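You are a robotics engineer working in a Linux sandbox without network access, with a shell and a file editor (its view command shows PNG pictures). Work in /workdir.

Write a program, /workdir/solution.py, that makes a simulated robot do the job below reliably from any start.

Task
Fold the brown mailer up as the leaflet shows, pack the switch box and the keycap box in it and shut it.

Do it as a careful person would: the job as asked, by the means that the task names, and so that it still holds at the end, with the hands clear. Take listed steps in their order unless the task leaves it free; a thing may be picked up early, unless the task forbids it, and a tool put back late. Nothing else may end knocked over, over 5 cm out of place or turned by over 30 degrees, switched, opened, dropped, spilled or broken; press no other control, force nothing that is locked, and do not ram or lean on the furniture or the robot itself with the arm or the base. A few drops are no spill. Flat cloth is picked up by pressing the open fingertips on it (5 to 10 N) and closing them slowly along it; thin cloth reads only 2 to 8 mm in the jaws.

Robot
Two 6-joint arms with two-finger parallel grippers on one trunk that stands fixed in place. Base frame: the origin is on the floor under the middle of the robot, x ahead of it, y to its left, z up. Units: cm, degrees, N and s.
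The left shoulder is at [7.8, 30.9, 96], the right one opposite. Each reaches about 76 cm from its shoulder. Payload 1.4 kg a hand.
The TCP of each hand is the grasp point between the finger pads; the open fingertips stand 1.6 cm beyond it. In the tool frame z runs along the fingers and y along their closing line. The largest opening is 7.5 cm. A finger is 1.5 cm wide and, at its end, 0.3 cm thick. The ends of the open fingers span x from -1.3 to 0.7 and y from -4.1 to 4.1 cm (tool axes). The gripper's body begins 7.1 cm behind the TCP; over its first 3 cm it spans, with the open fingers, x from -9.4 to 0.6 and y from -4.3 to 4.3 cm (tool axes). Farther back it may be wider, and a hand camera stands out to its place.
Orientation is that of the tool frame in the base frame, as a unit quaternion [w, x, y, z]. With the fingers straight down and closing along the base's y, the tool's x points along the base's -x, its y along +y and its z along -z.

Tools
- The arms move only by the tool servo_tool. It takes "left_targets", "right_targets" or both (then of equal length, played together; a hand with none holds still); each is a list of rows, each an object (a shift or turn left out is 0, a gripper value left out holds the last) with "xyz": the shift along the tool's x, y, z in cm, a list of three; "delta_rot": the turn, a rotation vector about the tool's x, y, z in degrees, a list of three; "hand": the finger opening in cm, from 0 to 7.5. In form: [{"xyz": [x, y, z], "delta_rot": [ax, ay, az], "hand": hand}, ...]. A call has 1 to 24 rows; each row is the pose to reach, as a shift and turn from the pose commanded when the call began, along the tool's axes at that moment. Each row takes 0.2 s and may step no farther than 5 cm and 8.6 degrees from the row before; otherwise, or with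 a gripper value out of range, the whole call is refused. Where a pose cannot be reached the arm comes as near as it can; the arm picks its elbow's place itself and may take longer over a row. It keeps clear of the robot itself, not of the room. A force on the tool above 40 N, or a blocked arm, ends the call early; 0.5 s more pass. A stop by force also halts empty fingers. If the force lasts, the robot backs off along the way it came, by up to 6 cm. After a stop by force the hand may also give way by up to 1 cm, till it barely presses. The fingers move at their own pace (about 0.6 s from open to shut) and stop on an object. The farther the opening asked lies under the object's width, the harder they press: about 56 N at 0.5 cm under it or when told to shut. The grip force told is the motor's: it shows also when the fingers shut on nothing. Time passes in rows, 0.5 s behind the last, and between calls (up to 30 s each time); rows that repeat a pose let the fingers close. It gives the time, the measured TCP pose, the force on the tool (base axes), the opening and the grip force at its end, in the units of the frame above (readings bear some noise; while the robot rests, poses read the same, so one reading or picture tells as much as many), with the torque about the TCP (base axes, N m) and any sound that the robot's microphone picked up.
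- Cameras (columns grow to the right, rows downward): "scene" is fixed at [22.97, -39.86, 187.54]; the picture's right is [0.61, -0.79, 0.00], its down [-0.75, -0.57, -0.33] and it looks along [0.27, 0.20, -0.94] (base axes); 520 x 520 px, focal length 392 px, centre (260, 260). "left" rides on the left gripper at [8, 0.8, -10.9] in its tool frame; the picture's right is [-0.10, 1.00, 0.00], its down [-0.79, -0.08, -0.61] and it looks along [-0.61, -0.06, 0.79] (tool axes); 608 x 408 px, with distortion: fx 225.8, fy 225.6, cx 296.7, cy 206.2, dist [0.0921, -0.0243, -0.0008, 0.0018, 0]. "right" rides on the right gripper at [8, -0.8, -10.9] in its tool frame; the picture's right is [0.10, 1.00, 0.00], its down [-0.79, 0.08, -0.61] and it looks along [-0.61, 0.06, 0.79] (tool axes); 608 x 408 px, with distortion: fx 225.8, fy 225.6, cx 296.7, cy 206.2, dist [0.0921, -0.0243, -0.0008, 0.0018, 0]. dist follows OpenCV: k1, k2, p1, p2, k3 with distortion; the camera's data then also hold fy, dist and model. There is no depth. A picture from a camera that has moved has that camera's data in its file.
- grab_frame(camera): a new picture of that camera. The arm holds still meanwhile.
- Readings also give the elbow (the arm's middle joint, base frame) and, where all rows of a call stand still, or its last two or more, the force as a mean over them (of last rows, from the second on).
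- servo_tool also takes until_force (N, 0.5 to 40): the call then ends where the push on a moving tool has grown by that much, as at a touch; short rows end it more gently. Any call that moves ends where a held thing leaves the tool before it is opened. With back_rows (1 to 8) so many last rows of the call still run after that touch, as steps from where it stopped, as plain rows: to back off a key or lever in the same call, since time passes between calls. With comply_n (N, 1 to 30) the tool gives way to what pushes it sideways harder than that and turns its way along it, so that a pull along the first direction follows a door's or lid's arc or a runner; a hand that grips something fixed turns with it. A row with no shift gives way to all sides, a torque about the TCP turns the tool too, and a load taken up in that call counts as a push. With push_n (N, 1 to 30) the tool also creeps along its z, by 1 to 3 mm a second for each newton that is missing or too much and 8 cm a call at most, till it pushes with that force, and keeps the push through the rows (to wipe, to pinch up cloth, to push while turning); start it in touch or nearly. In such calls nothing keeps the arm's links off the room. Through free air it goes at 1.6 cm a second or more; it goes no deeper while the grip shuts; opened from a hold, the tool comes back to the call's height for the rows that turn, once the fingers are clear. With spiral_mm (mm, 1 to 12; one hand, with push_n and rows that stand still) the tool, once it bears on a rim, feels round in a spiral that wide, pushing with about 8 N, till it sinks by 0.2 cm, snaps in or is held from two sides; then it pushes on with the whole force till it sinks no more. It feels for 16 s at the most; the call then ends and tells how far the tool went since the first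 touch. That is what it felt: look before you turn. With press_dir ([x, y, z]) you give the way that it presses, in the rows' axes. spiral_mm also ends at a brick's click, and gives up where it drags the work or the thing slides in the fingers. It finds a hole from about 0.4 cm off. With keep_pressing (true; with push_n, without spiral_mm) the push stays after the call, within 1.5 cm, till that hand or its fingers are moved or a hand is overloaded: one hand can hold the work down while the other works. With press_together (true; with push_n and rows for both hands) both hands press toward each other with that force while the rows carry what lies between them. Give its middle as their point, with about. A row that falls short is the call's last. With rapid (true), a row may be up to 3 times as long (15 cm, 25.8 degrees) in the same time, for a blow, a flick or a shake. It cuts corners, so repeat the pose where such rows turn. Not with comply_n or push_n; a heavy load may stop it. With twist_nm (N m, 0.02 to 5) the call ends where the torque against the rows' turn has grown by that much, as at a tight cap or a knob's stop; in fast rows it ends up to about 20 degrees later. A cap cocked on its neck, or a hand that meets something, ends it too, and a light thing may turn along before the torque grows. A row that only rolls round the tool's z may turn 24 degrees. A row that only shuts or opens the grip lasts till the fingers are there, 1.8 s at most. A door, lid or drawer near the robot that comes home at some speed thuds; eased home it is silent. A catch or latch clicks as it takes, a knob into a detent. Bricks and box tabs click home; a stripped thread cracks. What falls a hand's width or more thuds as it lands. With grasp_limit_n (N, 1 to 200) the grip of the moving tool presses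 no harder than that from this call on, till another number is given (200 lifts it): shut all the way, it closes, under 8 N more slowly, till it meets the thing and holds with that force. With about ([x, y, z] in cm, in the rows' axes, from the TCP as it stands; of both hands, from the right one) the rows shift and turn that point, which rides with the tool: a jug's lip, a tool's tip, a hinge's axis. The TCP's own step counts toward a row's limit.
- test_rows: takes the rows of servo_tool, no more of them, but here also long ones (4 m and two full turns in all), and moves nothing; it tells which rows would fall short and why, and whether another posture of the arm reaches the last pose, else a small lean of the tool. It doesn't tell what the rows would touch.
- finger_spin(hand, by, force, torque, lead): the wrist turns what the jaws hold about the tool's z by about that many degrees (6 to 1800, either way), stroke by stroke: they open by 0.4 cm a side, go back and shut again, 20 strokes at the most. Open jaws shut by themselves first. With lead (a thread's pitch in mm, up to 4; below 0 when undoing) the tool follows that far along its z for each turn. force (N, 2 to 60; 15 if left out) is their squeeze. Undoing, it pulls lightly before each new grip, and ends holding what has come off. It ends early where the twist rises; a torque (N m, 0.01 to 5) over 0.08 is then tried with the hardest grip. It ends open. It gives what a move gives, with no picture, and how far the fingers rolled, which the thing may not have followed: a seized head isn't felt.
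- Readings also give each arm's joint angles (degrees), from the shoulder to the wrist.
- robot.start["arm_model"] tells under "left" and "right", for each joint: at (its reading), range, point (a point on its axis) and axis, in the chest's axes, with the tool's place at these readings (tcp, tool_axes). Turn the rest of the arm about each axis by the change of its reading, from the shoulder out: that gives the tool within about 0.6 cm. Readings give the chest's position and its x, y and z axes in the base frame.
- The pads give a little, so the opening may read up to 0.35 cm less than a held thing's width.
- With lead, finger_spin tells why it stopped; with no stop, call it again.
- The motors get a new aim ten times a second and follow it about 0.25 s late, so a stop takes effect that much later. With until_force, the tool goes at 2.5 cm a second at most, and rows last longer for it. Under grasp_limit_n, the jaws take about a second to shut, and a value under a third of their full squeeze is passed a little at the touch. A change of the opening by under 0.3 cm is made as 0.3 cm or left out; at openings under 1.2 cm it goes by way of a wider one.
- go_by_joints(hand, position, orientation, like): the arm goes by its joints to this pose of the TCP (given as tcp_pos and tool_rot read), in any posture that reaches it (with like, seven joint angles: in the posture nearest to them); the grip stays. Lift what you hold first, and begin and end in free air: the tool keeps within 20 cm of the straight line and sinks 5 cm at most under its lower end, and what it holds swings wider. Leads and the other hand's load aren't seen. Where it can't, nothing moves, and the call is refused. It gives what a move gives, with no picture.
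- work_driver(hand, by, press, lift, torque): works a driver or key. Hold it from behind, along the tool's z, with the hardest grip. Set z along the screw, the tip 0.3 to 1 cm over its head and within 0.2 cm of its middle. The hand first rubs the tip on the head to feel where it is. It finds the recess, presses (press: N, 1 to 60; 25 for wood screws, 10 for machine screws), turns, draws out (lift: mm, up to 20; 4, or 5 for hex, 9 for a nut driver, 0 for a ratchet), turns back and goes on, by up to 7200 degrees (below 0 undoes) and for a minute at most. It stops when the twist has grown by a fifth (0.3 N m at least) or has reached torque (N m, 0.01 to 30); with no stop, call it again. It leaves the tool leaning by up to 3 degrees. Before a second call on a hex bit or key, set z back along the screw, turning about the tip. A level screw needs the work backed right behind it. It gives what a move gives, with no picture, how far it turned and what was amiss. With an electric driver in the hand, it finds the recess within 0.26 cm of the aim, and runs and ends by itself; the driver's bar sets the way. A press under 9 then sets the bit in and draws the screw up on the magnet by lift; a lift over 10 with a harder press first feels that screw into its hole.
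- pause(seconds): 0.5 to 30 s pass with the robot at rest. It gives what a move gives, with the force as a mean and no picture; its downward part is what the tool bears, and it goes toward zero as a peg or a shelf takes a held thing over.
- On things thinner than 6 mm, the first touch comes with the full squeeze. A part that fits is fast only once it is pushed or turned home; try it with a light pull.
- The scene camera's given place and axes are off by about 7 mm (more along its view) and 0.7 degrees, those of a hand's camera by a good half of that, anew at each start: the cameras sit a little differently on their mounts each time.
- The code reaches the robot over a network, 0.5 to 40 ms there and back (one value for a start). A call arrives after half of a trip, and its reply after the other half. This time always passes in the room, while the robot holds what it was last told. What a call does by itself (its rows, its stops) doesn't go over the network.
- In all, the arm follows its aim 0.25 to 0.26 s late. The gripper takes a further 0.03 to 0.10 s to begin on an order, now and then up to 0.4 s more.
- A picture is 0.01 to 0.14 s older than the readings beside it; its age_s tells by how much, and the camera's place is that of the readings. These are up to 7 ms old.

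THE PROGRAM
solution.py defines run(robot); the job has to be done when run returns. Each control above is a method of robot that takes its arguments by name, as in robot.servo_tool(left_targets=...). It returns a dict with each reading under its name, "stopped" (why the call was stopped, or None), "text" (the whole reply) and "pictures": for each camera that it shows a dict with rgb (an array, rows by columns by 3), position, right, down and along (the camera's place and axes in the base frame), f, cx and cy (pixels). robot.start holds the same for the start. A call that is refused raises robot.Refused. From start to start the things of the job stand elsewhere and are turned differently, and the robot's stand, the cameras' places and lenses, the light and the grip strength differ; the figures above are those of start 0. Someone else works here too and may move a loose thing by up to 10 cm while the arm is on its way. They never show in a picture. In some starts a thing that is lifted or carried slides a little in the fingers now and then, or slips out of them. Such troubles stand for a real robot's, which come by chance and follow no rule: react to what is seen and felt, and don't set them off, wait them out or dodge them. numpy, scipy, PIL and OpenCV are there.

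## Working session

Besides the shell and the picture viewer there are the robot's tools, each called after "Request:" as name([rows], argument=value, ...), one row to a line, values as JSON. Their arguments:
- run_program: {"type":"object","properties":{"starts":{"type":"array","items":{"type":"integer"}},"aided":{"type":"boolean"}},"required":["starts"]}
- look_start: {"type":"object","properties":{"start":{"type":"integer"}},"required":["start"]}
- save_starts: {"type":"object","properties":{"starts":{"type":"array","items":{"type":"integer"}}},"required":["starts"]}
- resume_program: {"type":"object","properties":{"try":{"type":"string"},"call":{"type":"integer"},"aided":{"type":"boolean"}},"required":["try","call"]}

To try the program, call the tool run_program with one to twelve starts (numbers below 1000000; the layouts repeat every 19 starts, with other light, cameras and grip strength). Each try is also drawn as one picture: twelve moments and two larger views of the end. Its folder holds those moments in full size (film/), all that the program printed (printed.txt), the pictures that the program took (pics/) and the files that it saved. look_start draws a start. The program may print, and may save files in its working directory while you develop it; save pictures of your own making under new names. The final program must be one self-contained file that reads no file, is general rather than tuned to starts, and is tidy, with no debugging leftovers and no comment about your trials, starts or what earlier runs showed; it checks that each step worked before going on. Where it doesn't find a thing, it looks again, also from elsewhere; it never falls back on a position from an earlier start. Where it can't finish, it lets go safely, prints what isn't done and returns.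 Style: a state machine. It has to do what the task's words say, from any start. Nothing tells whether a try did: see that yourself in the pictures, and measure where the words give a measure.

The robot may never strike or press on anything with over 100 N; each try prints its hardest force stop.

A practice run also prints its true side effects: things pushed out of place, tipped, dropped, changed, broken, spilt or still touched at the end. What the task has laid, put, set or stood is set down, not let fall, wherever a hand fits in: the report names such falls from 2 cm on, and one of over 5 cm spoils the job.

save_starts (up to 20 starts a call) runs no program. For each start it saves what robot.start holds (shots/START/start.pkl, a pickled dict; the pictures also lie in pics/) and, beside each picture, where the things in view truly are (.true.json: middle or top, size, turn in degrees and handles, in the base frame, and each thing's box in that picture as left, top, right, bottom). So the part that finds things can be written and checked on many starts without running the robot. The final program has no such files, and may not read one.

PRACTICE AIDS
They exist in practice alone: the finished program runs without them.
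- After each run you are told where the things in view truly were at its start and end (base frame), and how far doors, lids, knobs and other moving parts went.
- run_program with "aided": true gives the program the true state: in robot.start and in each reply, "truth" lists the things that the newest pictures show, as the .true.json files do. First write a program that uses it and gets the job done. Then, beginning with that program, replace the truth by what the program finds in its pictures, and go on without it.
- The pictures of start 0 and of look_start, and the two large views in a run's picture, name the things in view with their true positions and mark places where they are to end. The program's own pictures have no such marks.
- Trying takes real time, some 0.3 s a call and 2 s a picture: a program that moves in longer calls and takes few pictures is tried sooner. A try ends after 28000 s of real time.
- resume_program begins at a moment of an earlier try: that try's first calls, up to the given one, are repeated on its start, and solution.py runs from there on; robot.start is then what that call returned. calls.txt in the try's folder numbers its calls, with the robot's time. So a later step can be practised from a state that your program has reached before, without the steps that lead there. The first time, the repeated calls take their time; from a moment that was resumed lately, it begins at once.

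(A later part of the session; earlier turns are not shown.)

```bash
cd /workdir && cat src/b_model.py src/c_vision.py
```

```text
# ---------------------------------------------------------------- the mailer and the boxes

TABLE = 74.0         # height of the table top
BOARD = 0.3          # thickness of the card
MID = BOARD / 2


def whole(half):
    return half + [(u, -v) for u, v in half[::-1] if v]


def cut_blank():
    """The flat blank's panels as name: (parent, point on the crease, direction away from it, outline).

    u runs from the floor's middle toward the lid and v to the left; a name's last sign tells the side.
    """
    panels = {
        "floor": (None, (0, 0), (1, 0), whole([(-5.15, 8.85), (5.15, 8.85)])),
        "front": ("floor", (-5.15, 0), (-1, 0), whole([(-9.9, 0), (-10.2, 0.7), (-10.9, 1), (-10.9, 8.5), (-5.15, 8.5)])),
        "back": ("floor", (5.15, 0), (1, 0), whole([(5.15, 8.5), (11, 8.5)])),
        "lid": ("back", (11, 0), (1, 0), whole([(11, 7.75), (20.93, 7.75)])),
        "flap": ("lid", (20.93, 0), (1, 0), whole([(20.93, 7.3), (24.5, 7.2), (25.6, 6.7), (26.05, 5.7)])),
    }
    ear = [(5.5, 8.5), (5.5, 13), (5.8, 13.3), (9.2, 13.3), (10.75, 11), (10.75, 8.5)]
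    wing = [(11.2, 7.75), (11.9, 9.6), (13.5, 11.3), (15.8, 12.65), (18.3, 12.65), (20.2, 7.75)]
    for s, tag in ((1, "+"), (-1, "-")):
        for name, parent, crease, outline in (
                ("front_ear", "front", 8.5, [(-u, v) for u, v in ear]),
                ("back_ear", "back", 8.5, ear),
                ("wing", "lid", 7.75, wing),
                ("outer", "floor", 8.85, [(-5.15, 8.85), (-5.15, 14.62), (5.15, 14.62), (5.15, 8.85)]),
                ("top", "outer" + tag, 14.62, [(-4.8, 14.62), (-4.8, 15.32), (4.8, 15.32), (4.8, 14.62)]),
                ("inner", "top" + tag, 15.32, [(-4.75, 15.32), (-4.75, 20.95), (4.75, 20.95), (4.75, 15.32)])):
            panels[name + tag] = (parent, (0, s * crease), (0, s), [(u, s * v) for u, v in outline])
    return panels


PANELS = cut_blank()
NAMES = list(PANELS)
CREASES = NAMES[1:]


def lineage(name):
    """The creases that carry a panel."""
    return [] if name == "floor" else [name] + lineage(PANELS[name][0])


def panel_raster():
    """The flat blank at ten cells to the cm, each cell holding its panel's number."""
    raster = np.full((600, 600), -1, np.int32)
    for k, name in enumerate(NAMES):
        cv2.fillPoly(raster, [np.int32(np.round(np.array(PANELS[name][3])[:, ::-1] * 10 + 300))], k)
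    return raster


RASTER = panel_raster()


def panel_at(uv):
    cell = np.clip(uv * 10 + 300.5, 0, 599).astype(int)
    return RASTER[cell[..., 0], cell[..., 1]]


def rim_samples():
    """Points along the panels' outlines: place, outward normal, panel, and the crease they lie on (or -1)."""
    rows = []
    for k, name in enumerate(NAMES):
        outline = np.array(PANELS[name][3], float)
        for a, b in zip(outline, np.roll(outline, -1, 0)):
            count, d = int(np.linalg.norm(b - a) / 0.5), unit(b - a)
            n = vec(d[1], -d[0]) * (1 if panel_at((a + b) / 2 + 0.2 * vec(-d[1], d[0])) == k else -1)
            for i in range(count if count > 1 else 0):
                p = a + (b - a) * (i + 0.5) / count
                other = panel_at(p + 0.16 * n)
                joined = other >= 0 and (PANELS[name][0] == NAMES[other] or PANELS[NAMES[other]][0] == name)
                rows.append((*p, *n, k, max(k, other) if joined else -1))
    rows = np.array(rows)
    return rows[:, :2], rows[:, 2:4], rows[:, 4].astype(int), rows[:, 5].astype(int)


RIM, RIM_NORMAL, RIM_PANEL, RIM_CREASE = rim_samples()


class Mailer:
    """Where the mailer's floor lies, and how far each crease is folded."""

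    def __init__(self, x, y, yaw):
        self.pose = vec(x, y, yaw)
        self.fold = dict.fromkeys(CREASES, 0.0)
        self.doubt = {}                  # how far off the angle of each crease that has been worked may be

    def frames(self, **fold):
        """For each panel the turn and shift that take it from the flat blank to its place, in the floor's axes."""
        frames = {"floor": (np.eye(3), np.zeros(3))}
        for name in CREASES:
            parent, pivot, away, _ = PANELS[name]
            R, t = frames[parent]
            r = exp_rot(np.radians(fold.get(name, self.fold[name])) * vec(away[1], -away[0], 0))
            pivot = vec(*pivot, MID)
            frames[name] = (R @ r, t + R @ (pivot - r @ pivot))
        return frames

    def place(self):
        return rot(UP, self.pose[2]), vec(*self.pose[:2], TABLE)

    def placed(self):
        """The panels' turns and the shifts of their middle planes, in the base frame."""
        R0, t0 = self.place()
        R, t = map(np.array, zip(*self.frames().values()))
        return R0 @ R, (t + MID * R[:, :, 2]) @ R0.T + t0

    def polygons(self):
        return [np.array(PANELS[name][3]) @ R[:, :2].T + t for name, R, t in zip(NAMES, *self.placed())]


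class Box:
    """One of the things to pack; pose is its middle and the heading of its length."""

    HEIGHT = 1.7

    def __init__(self, name, length, width, colour):
        self.name, self.length, self.width, self.colour = name, length, width, colour
        self.pose, self.base, self.packed = None, TABLE, False

    def corners(self, pose):
        along, across = self.length / 2 * heading(pose[2]), self.width / 2 * heading(pose[2] + 90)
        return np.array([vec(*pose[:2], self.base + z) + a * along + b * across
                         for z in (0, self.HEIGHT) for a, b in ((1, 1), (1, -1), (-1, -1), (-1, 1))])


# ---------------------------------------------------------------- pictures

FINGER = np.array([(x, y, -h) for h, far, thick in ((-0.3, -0.9, 0.4), (2.5, -2.9, 0.9), (5.2, -5.6, 1.9), (7, -9.6, 2.7), (8, -9.6, 2.7))
                   for x in (far, 0.9) for y in (-0.2, thick)])
HAND_BLOCKS = [np.array([(x, y, z) for x in xs for y in ys for z in zs], float) for xs, ys, zs in (
    ((-9.8, 1.0), (-4.9, 4.9), (-10.8, -7.6)), ((-8.5, -0.5), (-4, 4), (-25, -10.5)), ((0, 9.8), (-2.2, 2.2), (-14.5, -11)))]
WIDE = (30, 25, 20, 14, 10, 7, 5, 4, 3)       # how far edges are sought, in pixels, round by round
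CELLS = np.dstack([*np.meshgrid(np.arange(100.0), np.arange(-60, 61.0), indexing="ij"), np.full((100, 121), TABLE)])


def climb(score, x, steps, halvings):
    """A local best of score, by steps along each axis that halve when none gains."""
    x, best = np.array(x, float), score(x)
    for scale in 0.5 ** np.arange(halvings + 1):
        for _ in range(12):
            value, k = max((score(x + d), k) for k, d in enumerate(scale * np.vstack([steps, -steps])))
            if value <= best:
                break
            best, x = value, x + scale * np.vstack([steps, -steps])[k]
    return best, x


class View:
    """A hand camera's picture, undistorted and turned into colour maps, with the camera's pose."""

    def __init__(self, eye, picture, arms):
        self.eye, self.f, self.centre = eye, picture["f"], vec(picture["cx"], picture["cy"])
        self.q = eye.joints(picture)
        self.R, self.t, _ = eye.pose(self.q)
        lens = np.array([[self.f, 0, self.centre[0]], [0, picture.get("fy", self.f), self.centre[1]], [0, 0, 1]])
        plain = lens.copy()
        plain[1, 1] = self.f
        self.shape = picture["rgb"].shape[:2]
        warp = cv2.initUndistortRectifyMap(lens, np.array(picture.get("dist", np.zeros(5)), float), None, plain,
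                                           self.shape[::-1], cv2.CV_32FC1)
        rgb = cv2.remap(np.float32(picture["rgb"]), *warp, cv2.INTER_LINEAR, borderMode=cv2.BORDER_REPLICATE)
        known = (warp[0] > 1) & (warp[0] < self.shape[1] - 2) & (warp[1] > 1) & (warp[1] < self.shape[0] - 2)
        self.open = known = known & ~self.robot_mask(arms)
        log = np.log(cv2.GaussianBlur(rgb, (0, 0), 0.8) + 6)
        tint = np.dstack([log[..., 0] - log[..., 1], log[..., 1] - log[..., 2]])
        self.light = log[..., 1] - np.percentile(log[known, 1], 75)
        if eye.grey is None:
            eye.grey = self.table_tint(tint, known)
        self.red, self.yellow = np.float32(tint - eye.grey).transpose(2, 0, 1)
        self.brown = 1.7 * self.red + 2.56 * self.yellow             # 0 on the table, 1 on the card
        other = np.abs(0.83 * self.red - 0.55 * self.yellow) > 0.11 + 0.04 * np.abs(self.brown)
        self.known = known & ((self.light > -0.9) | (self.brown > 0.6) | other)
        self.card = np.float32(np.where(other | (self.brown > 3), 0, np.clip(self.brown, 0, 1)))
        self.table = (np.abs(self.brown) < 0.4) & ~other & (self.light > -0.6)
        self.layers = np.dstack([self.card, self.light, self.known]).astype(np.float32)
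        self.votes = np.clip(4 * self.card - 2.4, -1, 1) * self.known
        rows, columns = np.indices(self.shape)
        ground = self.on_plane(np.dstack([columns, rows]), TABLE)
        self.votes[(ground[..., 0] < 33) & (self.votes > 0)] = 0         # the wooden floor is as brown as the card
        self.votes = np.float32(self.votes[::2, ::2])

    def project(self, points):
        c = (points - self.t) @ self.R
        return self.centre + self.f * c[..., :2] / np.maximum(c[..., 2:], np.maximum(0.5, 0.1 * np.abs(c[..., :2]).max(-1, keepdims=True)))

    def on_plane(self, pixels, z):
        """Where the pixels' rays meet a level plane; rays that don't, end far off."""
        rays = np.concatenate([(pixels - self.centre) / self.f, np.ones_like(pixels[..., :1])], -1) @ self.R.T
        return self.t + rays * (z - self.t[2]) / np.minimum(rays[..., 2:], -0.01)

    def sample(self, image, points):
        """The image at the points (an array of rows); 0 outside it."""
        pixels = np.float32(self.project(points))
        return cv2.remap(np.float32(image), pixels[..., 0], pixels[..., 1], cv2.INTER_LINEAR)

    def hull(self, points, mask=None):
        mask = np.zeros(self.shape, np.uint8) if mask is None else mask
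        if ((points - self.t) @ self.R[:, 2]).max() > 1:
            cv2.fillConvexPoly(mask, cv2.convexHull(np.int32(np.round(8 * self.project(points)))), 1, shift=3)
        return mask

    def robot_mask(self, arms):
        mask = np.zeros(self.shape, np.uint8)
        for arm in arms.values():
            own = arm is self.eye.arm
            tip = arm.pose()
            for part in [(FINGER + (0, arm.gap / 2, 0)) * (1, s, 1) for s in (1, -1)] + HAND_BLOCKS[:1 if own else 3]:
                self.hull(part @ tip.R.T + tip.p, mask)
        return cv2.dilate(mask, np.ones((7, 7), np.uint8)) > 0

    def table_tint(self, tint, known):
        """The colour of the bare table, taken as the greyest third of what lies around the work."""
        grid = np.dstack(np.meshgrid(np.arange(34, 72.0), np.arange(-24, 36.0), [TABLE]))
        tints = self.sample(tint, grid)[self.sample(known & (self.light > -0.6), grid) > 0.99]
        order = np.argsort(tints.sum(1))
        return np.median(tints[order[len(order) // 10:len(order) // 3]], 0)

    def coloured(self, colour):
        if colour == "yellow":
            return self.open & (self.yellow > 0.65) & (self.red < 0.35 * self.yellow) & (self.red > -0.1)
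        return self.open & (self.yellow < -0.16) & (self.red > 0.04)

    def overlap(self, polygons):
        """How much more card than other things the polygons cover."""
        mask = np.zeros(self.votes.shape, np.uint8)
        for polygon in polygons:
            cv2.fillPoly(mask, [np.int32(4 * self.project(polygon))], 1, shift=3)
        return cv2.mean(self.votes, mask)[0] * cv2.countNonZero(mask)


class Eye:
    """A hand's camera and how it truly sits on the hand."""

    def __init__(self, arm, picture):
        self.arm, self.grey, self.error = arm, None, np.zeros(6)
        p, R, _ = arm.fk(arm.q)
        self.mount = R.T @ self.axes(picture), R.T @ (picture["position"] - p)

    @staticmethod
    def axes(picture):
        return square(np.column_stack([picture["right"], picture["down"], picture["along"]]))

    def joints(self, picture):
        R = self.axes(picture) @ self.mount[0].T
        return self.arm.ik(picture["position"] - R @ self.mount[1], R, self.arm.q, -0.05)[0]

    def pose(self, q):
        """The camera's axes and place, and how they change with the joints' offsets and the mount's error."""
        p, R, J = self.arm.fk(q + self.arm.offset)
        t = p + R @ (self.mount[1] + self.error[:3])
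        J[:3] += np.cross(J[3:].T, t - p).T
        return R @ exp_rot(self.error[3:]) @ self.mount[0], t, np.hstack([J, np.kron(np.eye(2), R)])


def first_hit(R, t, eye, points):
    """How far the rays from the eye through the points go till they meet a panel."""
    origin = np.einsum("kji,kj->ki", R, eye - t)
    rays = points - eye
    rays = (rays / np.linalg.norm(rays, axis=1, keepdims=True)) @ R
    depth = -origin[:, 2:] / np.where(np.abs(rays[..., 2]) < 1e-6, 1e-6, rays[..., 2])
    hit = panel_at(origin[:, None, :2] + depth[..., None] * rays[..., :2]) == np.arange(len(R))[:, None]
    return np.where(hit & (depth > 0), depth, np.inf).min(0)


class Edges:
    """The mailer's edges as a view should show them, matched with the edges that it does show."""

    def __init__(self, mailer, view, reach):
        R, t = mailer.placed()
        facing = np.sign(np.einsum("ki,ki->k", R[:, :, 2], view.t - t))
        points = np.einsum("nij,nj->ni", R[RIM_PANEL], np.c_[RIM, MID * facing[RIM_PANEL]]) + t[RIM_PANEL]
        outward = np.einsum("nij,nj->ni", R[RIM_PANEL, :, :2], RIM_NORMAL)
        along = np.cross(R[RIM_PANEL, :, 2], outward)
        distance = np.linalg.norm(points - view.t, axis=1)
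        ray = (points - view.t) / distance[:, None]
        side = np.cross(along, ray)
        length = np.linalg.norm(side, axis=1) + 1e-6
        side *= (np.sign(np.einsum("ni,ni->n", side, outward)) / length)[:, None]
        bend = np.abs([90] + list(mailer.fold.values()) + [90])[RIM_CREASE]
        keep = (view.sample(view.known, points[None])[0] > 0) & (bend > 20)
        keep &= first_hit(R, t, view.t, points) > distance - np.where(RIM_CREASE < 0, 0.05, 0.3)
        self.weight = np.minimum(1, 0.5 * length * view.f / distance / 4)[keep]
        self.points, self.side, self.distance, self.panel = points[keep], side[keep], distance[keep], RIM_PANEL[keep]
        self.outline = np.isinf(first_hit(R, t, view.t, self.points + 0.5 * self.side))
        dark_cut = ((RIM_CREASE < 0) & (np.einsum("ni,ni->n", outward, ray) < -0.25))[keep]
        self.offset, self.strength, self.clear = np.zeros((3, len(self.points)))
        if keep.any():
            self.match(view, reach, dark_cut)

    def match(self, view, reach, dark_cut):
        """Find the best step in the picture across each edge, within reach pixels."""
        steps = np.arange(-int(reach) - 3, int(reach) + 4.0)
        layers = view.sample(view.layers, self.points[:, None] + steps[:, None] * (self.side * self.distance[:, None] / view.f)[:, None])
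        card, light, known = layers.transpose(2, 0, 1)
        known = (known[:, :-4] > 0.9) & (known[:, 4:] > 0.9)
        fade, drop = card[:, :-4] - card[:, 4:], light[:, :-4] - light[:, 4:]
        sharp = light[:, 1:-3] - light[:, 3:-1]
        inner = np.where(dark_cut[:, None], sharp, np.abs(sharp)) * 5 * np.minimum(card[:, :-4], card[:, 4:])
        rim = np.maximum(1.6 * fade + 0.3 * np.minimum(np.abs(drop), 1) * (fade > 0.15), dark_cut[:, None] * 2.5 * sharp * card[:, :-4])
        response = np.where(self.outline[:, None], rim, inner) * known
        steps = steps[2:-2]
        k = 1 + (np.tanh(response) * np.exp(-0.5 * (steps / reach) ** 2))[:, 1:-1].argmax(1)
        a, b, c = (response[np.arange(len(k)), k + i] for i in (-1, 0, 1))
        self.offset = steps[k] + np.clip(0.5 * (a - c) / np.minimum(a - 2 * b + c, -1e-3), -1, 1)
        self.strength, self.clear = np.clip(b, 0, 1), known[:, len(steps) // 2]

    def score(self):
        return self.weight @ (self.strength - 0.35 * self.clear)


class Sight:
    """Finds the mailer and the boxes in the hands' pictures."""

    SPREAD = np.r_[np.radians([1, 1.2, 1.5, 2.5, 2.5, 2.5]), [0.4] * 3, np.radians([0.45] * 3)]    # of a calibration
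    SWAY = np.r_[[0.12] * 3, np.radians([0.35] * 3)]                                             # of a camera's pose after it

    def __init__(self, rig):
        self.rig = rig
        self.eyes = {h: Eye(rig.arms[h], rig.robot.start["pictures"][h]) for h in HANDS}

    def view(self, hand):
        return View(self.eyes[hand], self.rig.robot.grab_frame(camera=hand)["pictures"][hand], self.rig.arms)

    def search(self, mailer, views, xs, ys, yaws):
        """The poses at which the mailer's outline covers the most card, the best first, from a grid of guesses."""
        trial = Mailer(0, 0, 0)
        trial.fold = mailer.fold
        shape = trial.polygons()

        def score(pose):
            R, t = rot(UP, pose[2]), vec(*pose[:2], 0)
            polygons = [p @ R.T + t for p in shape]
            return sum(view.overlap(polygons) for view in views)
        seeds = [max(((x, y, yaw) for x in xs for y in ys), key=score) for yaw in yaws]
        found = sorted((climb(score, seed, np.diag([2.0, 2.0, 8.0]), 2) for seed in seeds), key=lambda f: -f[0])
        poses = []
        for _, pose in found:
            if all(np.abs(wrap(pose - other) / (2, 2, 8)).max() > 1 for other in poses):
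                poses.append(pose)
        return poses

    def fit(self, mailer, views, slack, loose, reaches, sway=1.0, learn=False):
        """Draw the mailer's edges onto those seen, moving its pose, its loose creases and the cameras.

        slack is how far the pose may be off, and loose the same for creases; with learn the hands are calibrated too.
        Gives the share of the outline that was found.
        """
        creases, eyes = list(loose), list(self.eyes.values())
        own, size = 3 + len(creases), 3 + len(creases) + 6 * len(views) + 24 * learn
        spread = np.r_[slack, list(loose.values())]
        state = lambda: np.r_[mailer.pose, [mailer.fold[c] for c in creases]]
        prior = state()
        carried = np.array([[c in lineage(name) for c in creases] for name in NAMES], float).reshape(len(NAMES), -1)
        for reach in reaches:
            H, g = np.zeros((size, size)), np.zeros(size)

            def add(columns, J, error, weight):
                H[np.ix_(columns, columns)] += J.T @ (J * weight[:, None])
                g[columns] += J.T @ (weight * error)
            add(np.arange(own), np.eye(own), prior - state(), spread ** -2.0)
            R, t = mailer.placed()
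            found = seen = 0
            for i, view in enumerate(views):
                e, columns = Edges(mailer, view, reach), own + 6 * i + np.arange(6)
                pull = e.side * (view.f / e.distance)[:, None]
                J = [pull[:, 0], pull[:, 1], np.radians(np.cross(e.points - t[0], pull)[:, 2])]
                for j, crease in enumerate(creases):
                    k, (_, pivot, away, _) = NAMES.index(crease), PANELS[crease]
                    J.append(np.radians(np.cross(e.points - t[k] - R[k, :, :2] @ pivot, pull) @ R[k, :, :2] @ (away[1], -away[0]))
                             * carried[e.panel, j])
                J = np.column_stack(J + [-pull, -np.cross(e.points - view.t, pull)])
                weight = e.weight * (e.strength > 0.3) * e.strength * np.where(e.outline, 1, 0.5)
                weight /= (1 + (e.offset / (0.6 * reach)) ** 2) ** 2 * (4 + (0.4 * view.f / e.distance) ** 2)
                add(np.r_[np.arange(own), columns], J, e.offset, weight)
                found += e.weight @ (e.outline * (e.strength > 0.4) * (np.abs(e.offset) < 1 + 0.25 * view.f / e.distance))
                seen += e.weight @ (e.outline * e.clear)
                axes, place, change = view.eye.pose(view.q)
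                J = np.eye(6)
                if learn:
                    J, columns = np.hstack([J, -change]), np.r_[columns, size - 24 + 12 * eyes.index(view.eye) + np.arange(12)]
                add(columns, J, np.r_[place - view.t, log_rot(axes @ view.R.T)], (sway * self.SWAY) ** -2.0)
            if learn:
                add(np.arange(size - 24, size), np.eye(24), -np.concatenate([np.r_[eye.arm.offset, eye.error] for eye in eyes]),
                    np.tile(self.SPREAD, 2) ** -2.0)
            step = np.linalg.solve(H, g)
            mailer.pose = mailer.pose + step[:3]
            for crease, change in zip(creases, step[3:]):
                mailer.fold[crease] += change
            for view, twist in zip(views, step[own:].reshape(-1, 6)):
                view.t, view.R = view.t + twist[:3], exp_rot(twist[3:]) @ view.R
            if learn:
                for eye, change in zip(eyes, step[-24:].reshape(2, 12)):
                    eye.arm.offset, eye.error = eye.arm.offset + change[:6], eye.error + change[6:]
        self.doubt = dict(zip(["x", "y", "yaw"] + creases, np.sqrt(np.diag(np.linalg.inv(H)))))
        return found / (seen + 10)

    def track(self, mailer, views, slack):
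        """Follow the mailer from what is known of it; gives the share of its outline that was found."""
        self.fit(mailer, views, slack, {c: min(s, 8) for c, s in mailer.doubt.items()}, (16, 12, 8, 6))
        for crease in [c for c in CREASES if mailer.doubt.get(c, 0) > 8]:
            self.scan(mailer, views, crease)
        return self.fit(mailer, views, slack, {c: min(s, 8) for c, s in mailer.doubt.items()}, (8, 6, 4, 3, 3))

    def scan(self, mailer, views, crease):
        """Try a crease at the angles that it may have, and keep the one that the pictures bear out."""
        guess, spread = mailer.fold[crease], mailer.doubt[crease]

        def score(angle):
            mailer.fold[crease] = angle
            return sum(Edges(mailer, view, 4).score() for view in views) - ((angle - guess) / spread) ** 2
        mailer.fold[crease] = max(guess + np.arange(-2.5 * spread, 2.5 * spread + 1, 4), key=score)

    def find_box(self, box, views):
        """The box's pose from the patch of its colour that fits its shape best, or None."""
        found = [(0.72, None)]
        for view in views:
            patches = cv2.morphologyEx(np.uint8(view.coloured(box.colour)), cv2.MORPH_OPEN, np.ones((2, 2), np.uint8))
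            count, labels = cv2.connectedComponents(cv2.dilate(patches, np.ones((7, 7), np.uint8)))
            for k in range(1, count):
                pixels = np.argwhere((labels == k) & (patches > 0))[:, ::-1]
                middle = view.on_plane(pixels.mean(0), box.base + box.HEIGHT / 2)
                if len(pixels) < 60 or not (22 < middle[0] < 78 and abs(middle[1]) < 58):
                    continue
                patch = cv2.fillConvexPoly(np.zeros(view.shape, np.uint8), cv2.convexHull(np.int32(pixels)), 1)
                shown = np.uint8(view.open)

                def score(pose):
                    shape = view.hull(box.corners(pose))
                    union = cv2.countNonZero((shape | patch) & shown) + 0.15 * cv2.countNonZero(shape & ~shown)
                    return cv2.countNonZero(shape & patch & shown) / union
                seed = max((vec(*middle[:2], yaw) for yaw in range(0, 180, 20)), key=score)
                found.append(climb(score, seed, np.diag([1.0, 1.0, 10.0]), 3))
        return max(found, key=lambda f: f[0])[1]

    def bare_table(self, views):
        """A map of the cells where the pictures show the table top."""
        votes = sum(view.sample(view.open * (view.table - 0.6 * ~view.table), CELLS) for view in views)
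        return votes > 0.3
```

```bash
cd /workdir && cat src/d_hand.py
```

```text
# ---------------------------------------------------------------- hands at work on the mailer

U, V = vec(1, 0, 0), vec(0, 1, 0)


class Setback(Exception):
    """A step didn't work; the hands are to let go and take stock."""


def polar(deg):
    return np.cos(np.radians(deg)), np.sin(np.radians(deg))


def slant(inward, forward):
    """Tool axes with the jaws closing across v, the fingers swung toward the mailer's middle and toward its lid."""
    return rot(U, -inward) @ lean(0, forward, 0)


def crosswise(inward):
    """Tool axes with the jaws closing along u and the fingers swung toward the mailer's middle."""
    return lean(-90, inward, -90)


def by_finger(p, R, gap, finger, force=(0, 0, 0)):
    """The aim that puts the pad of one finger (+1 or -1 along the tool's y) at p."""
    return Aim(np.asarray(p) - finger * gap / 2 * R[:, 1], R, gap, force)


def backed(aim, distance):
    return Aim(aim.p - distance * aim.R[:, 2], aim.R, aim.grip)


def gripping(aim, grip, rows=4):
    """Rows that stand still while the jaws move."""
    return [Aim(aim.p, aim.R, grip, aim.force)] * rows


class Hand:
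    """One hand, with aims in the mailer's frame as seen from its own side: for the right hand v is mirrored."""

    def __init__(self, name, rig, mailer):
        self.name, self.rig, self.arm, self.mailer = name, rig, rig.arms[name], mailer
        self.sign = 1 if name == "left" else -1
        self.mirror = np.diag([1.0, self.sign, 1.0])
        self.latched = False             # whether the side wall on this hand's side is locked
        self.way_out = []                # aims that free the hand from where it works

    def mirrored(self, aim):
        m = self.mirror
        return Aim(m @ aim.p, m @ aim.R @ m, aim.grip, m @ aim.force)

    def world(self, aim):
        (R, t), aim = self.mailer.place(), self.mirrored(aim)
        return Aim(R @ aim.p + t, R @ aim.R, aim.grip, R @ aim.force)

    def local(self, aim):
        R, t = self.mailer.place()
        return self.mirrored(Aim(R.T @ (aim.p - t), R.T @ aim.R, aim.grip, R.T @ aim.force))

    def here(self):
        return self.local(self.arm.goal)

    def travel(self, *aims, speed=18.0, settle=False):
        """Move through aims given in the base frame."""
        self.rig.move({self.name: list(aims)}, speed)
        if settle:
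            self.rig.settle([self.name])

    def go(self, *aims, **options):
        self.travel(*map(self.world, aims), **options)

    def push(self, *aims, speed=4.0, tries=1):
        """Move against resistance, and push harder where the hand falls short."""
        self.go(*aims, speed=speed)
        for _ in range(tries):
            if np.linalg.norm(self.arm.miss()) > 0.25:
                self.arm.strain(6)
                self.travel(self.arm.goal)

    def relax(self):
        self.arm.effort = np.zeros(6)

    def crease(self, name):
        return name if name in PANELS else name + ("+" if self.sign > 0 else "-")

    def angle(self, name):
        return self.mailer.fold[self.crease(name)]

    def expect(self, doubt, **fold):
        """Note the angles that creases should have now, give or take doubt."""
        for name, angle in fold.items():
            self.mailer.fold[self.crease(name)], self.mailer.doubt[self.crease(name)] = angle, doubt

    def on(self, panel, u, v, w=0.0, **fold):
        """Where a point of the flat blank gets to, with some creases at other angles than now."""
        R, t = self.mailer.frames(**{self.crease(name): angle for name, angle in fold.items()})[self.crease(panel)]
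        return self.mirror @ (R @ self.mirror @ vec(u, v, w) + t)

    def reaches(self, aim):
        """Whether the arm gets to an aim in the base frame with room to spare in its joints."""
        return self.arm.ik(aim.p, aim.R, self.arm.q, np.radians(7))[1] < 0.3
```

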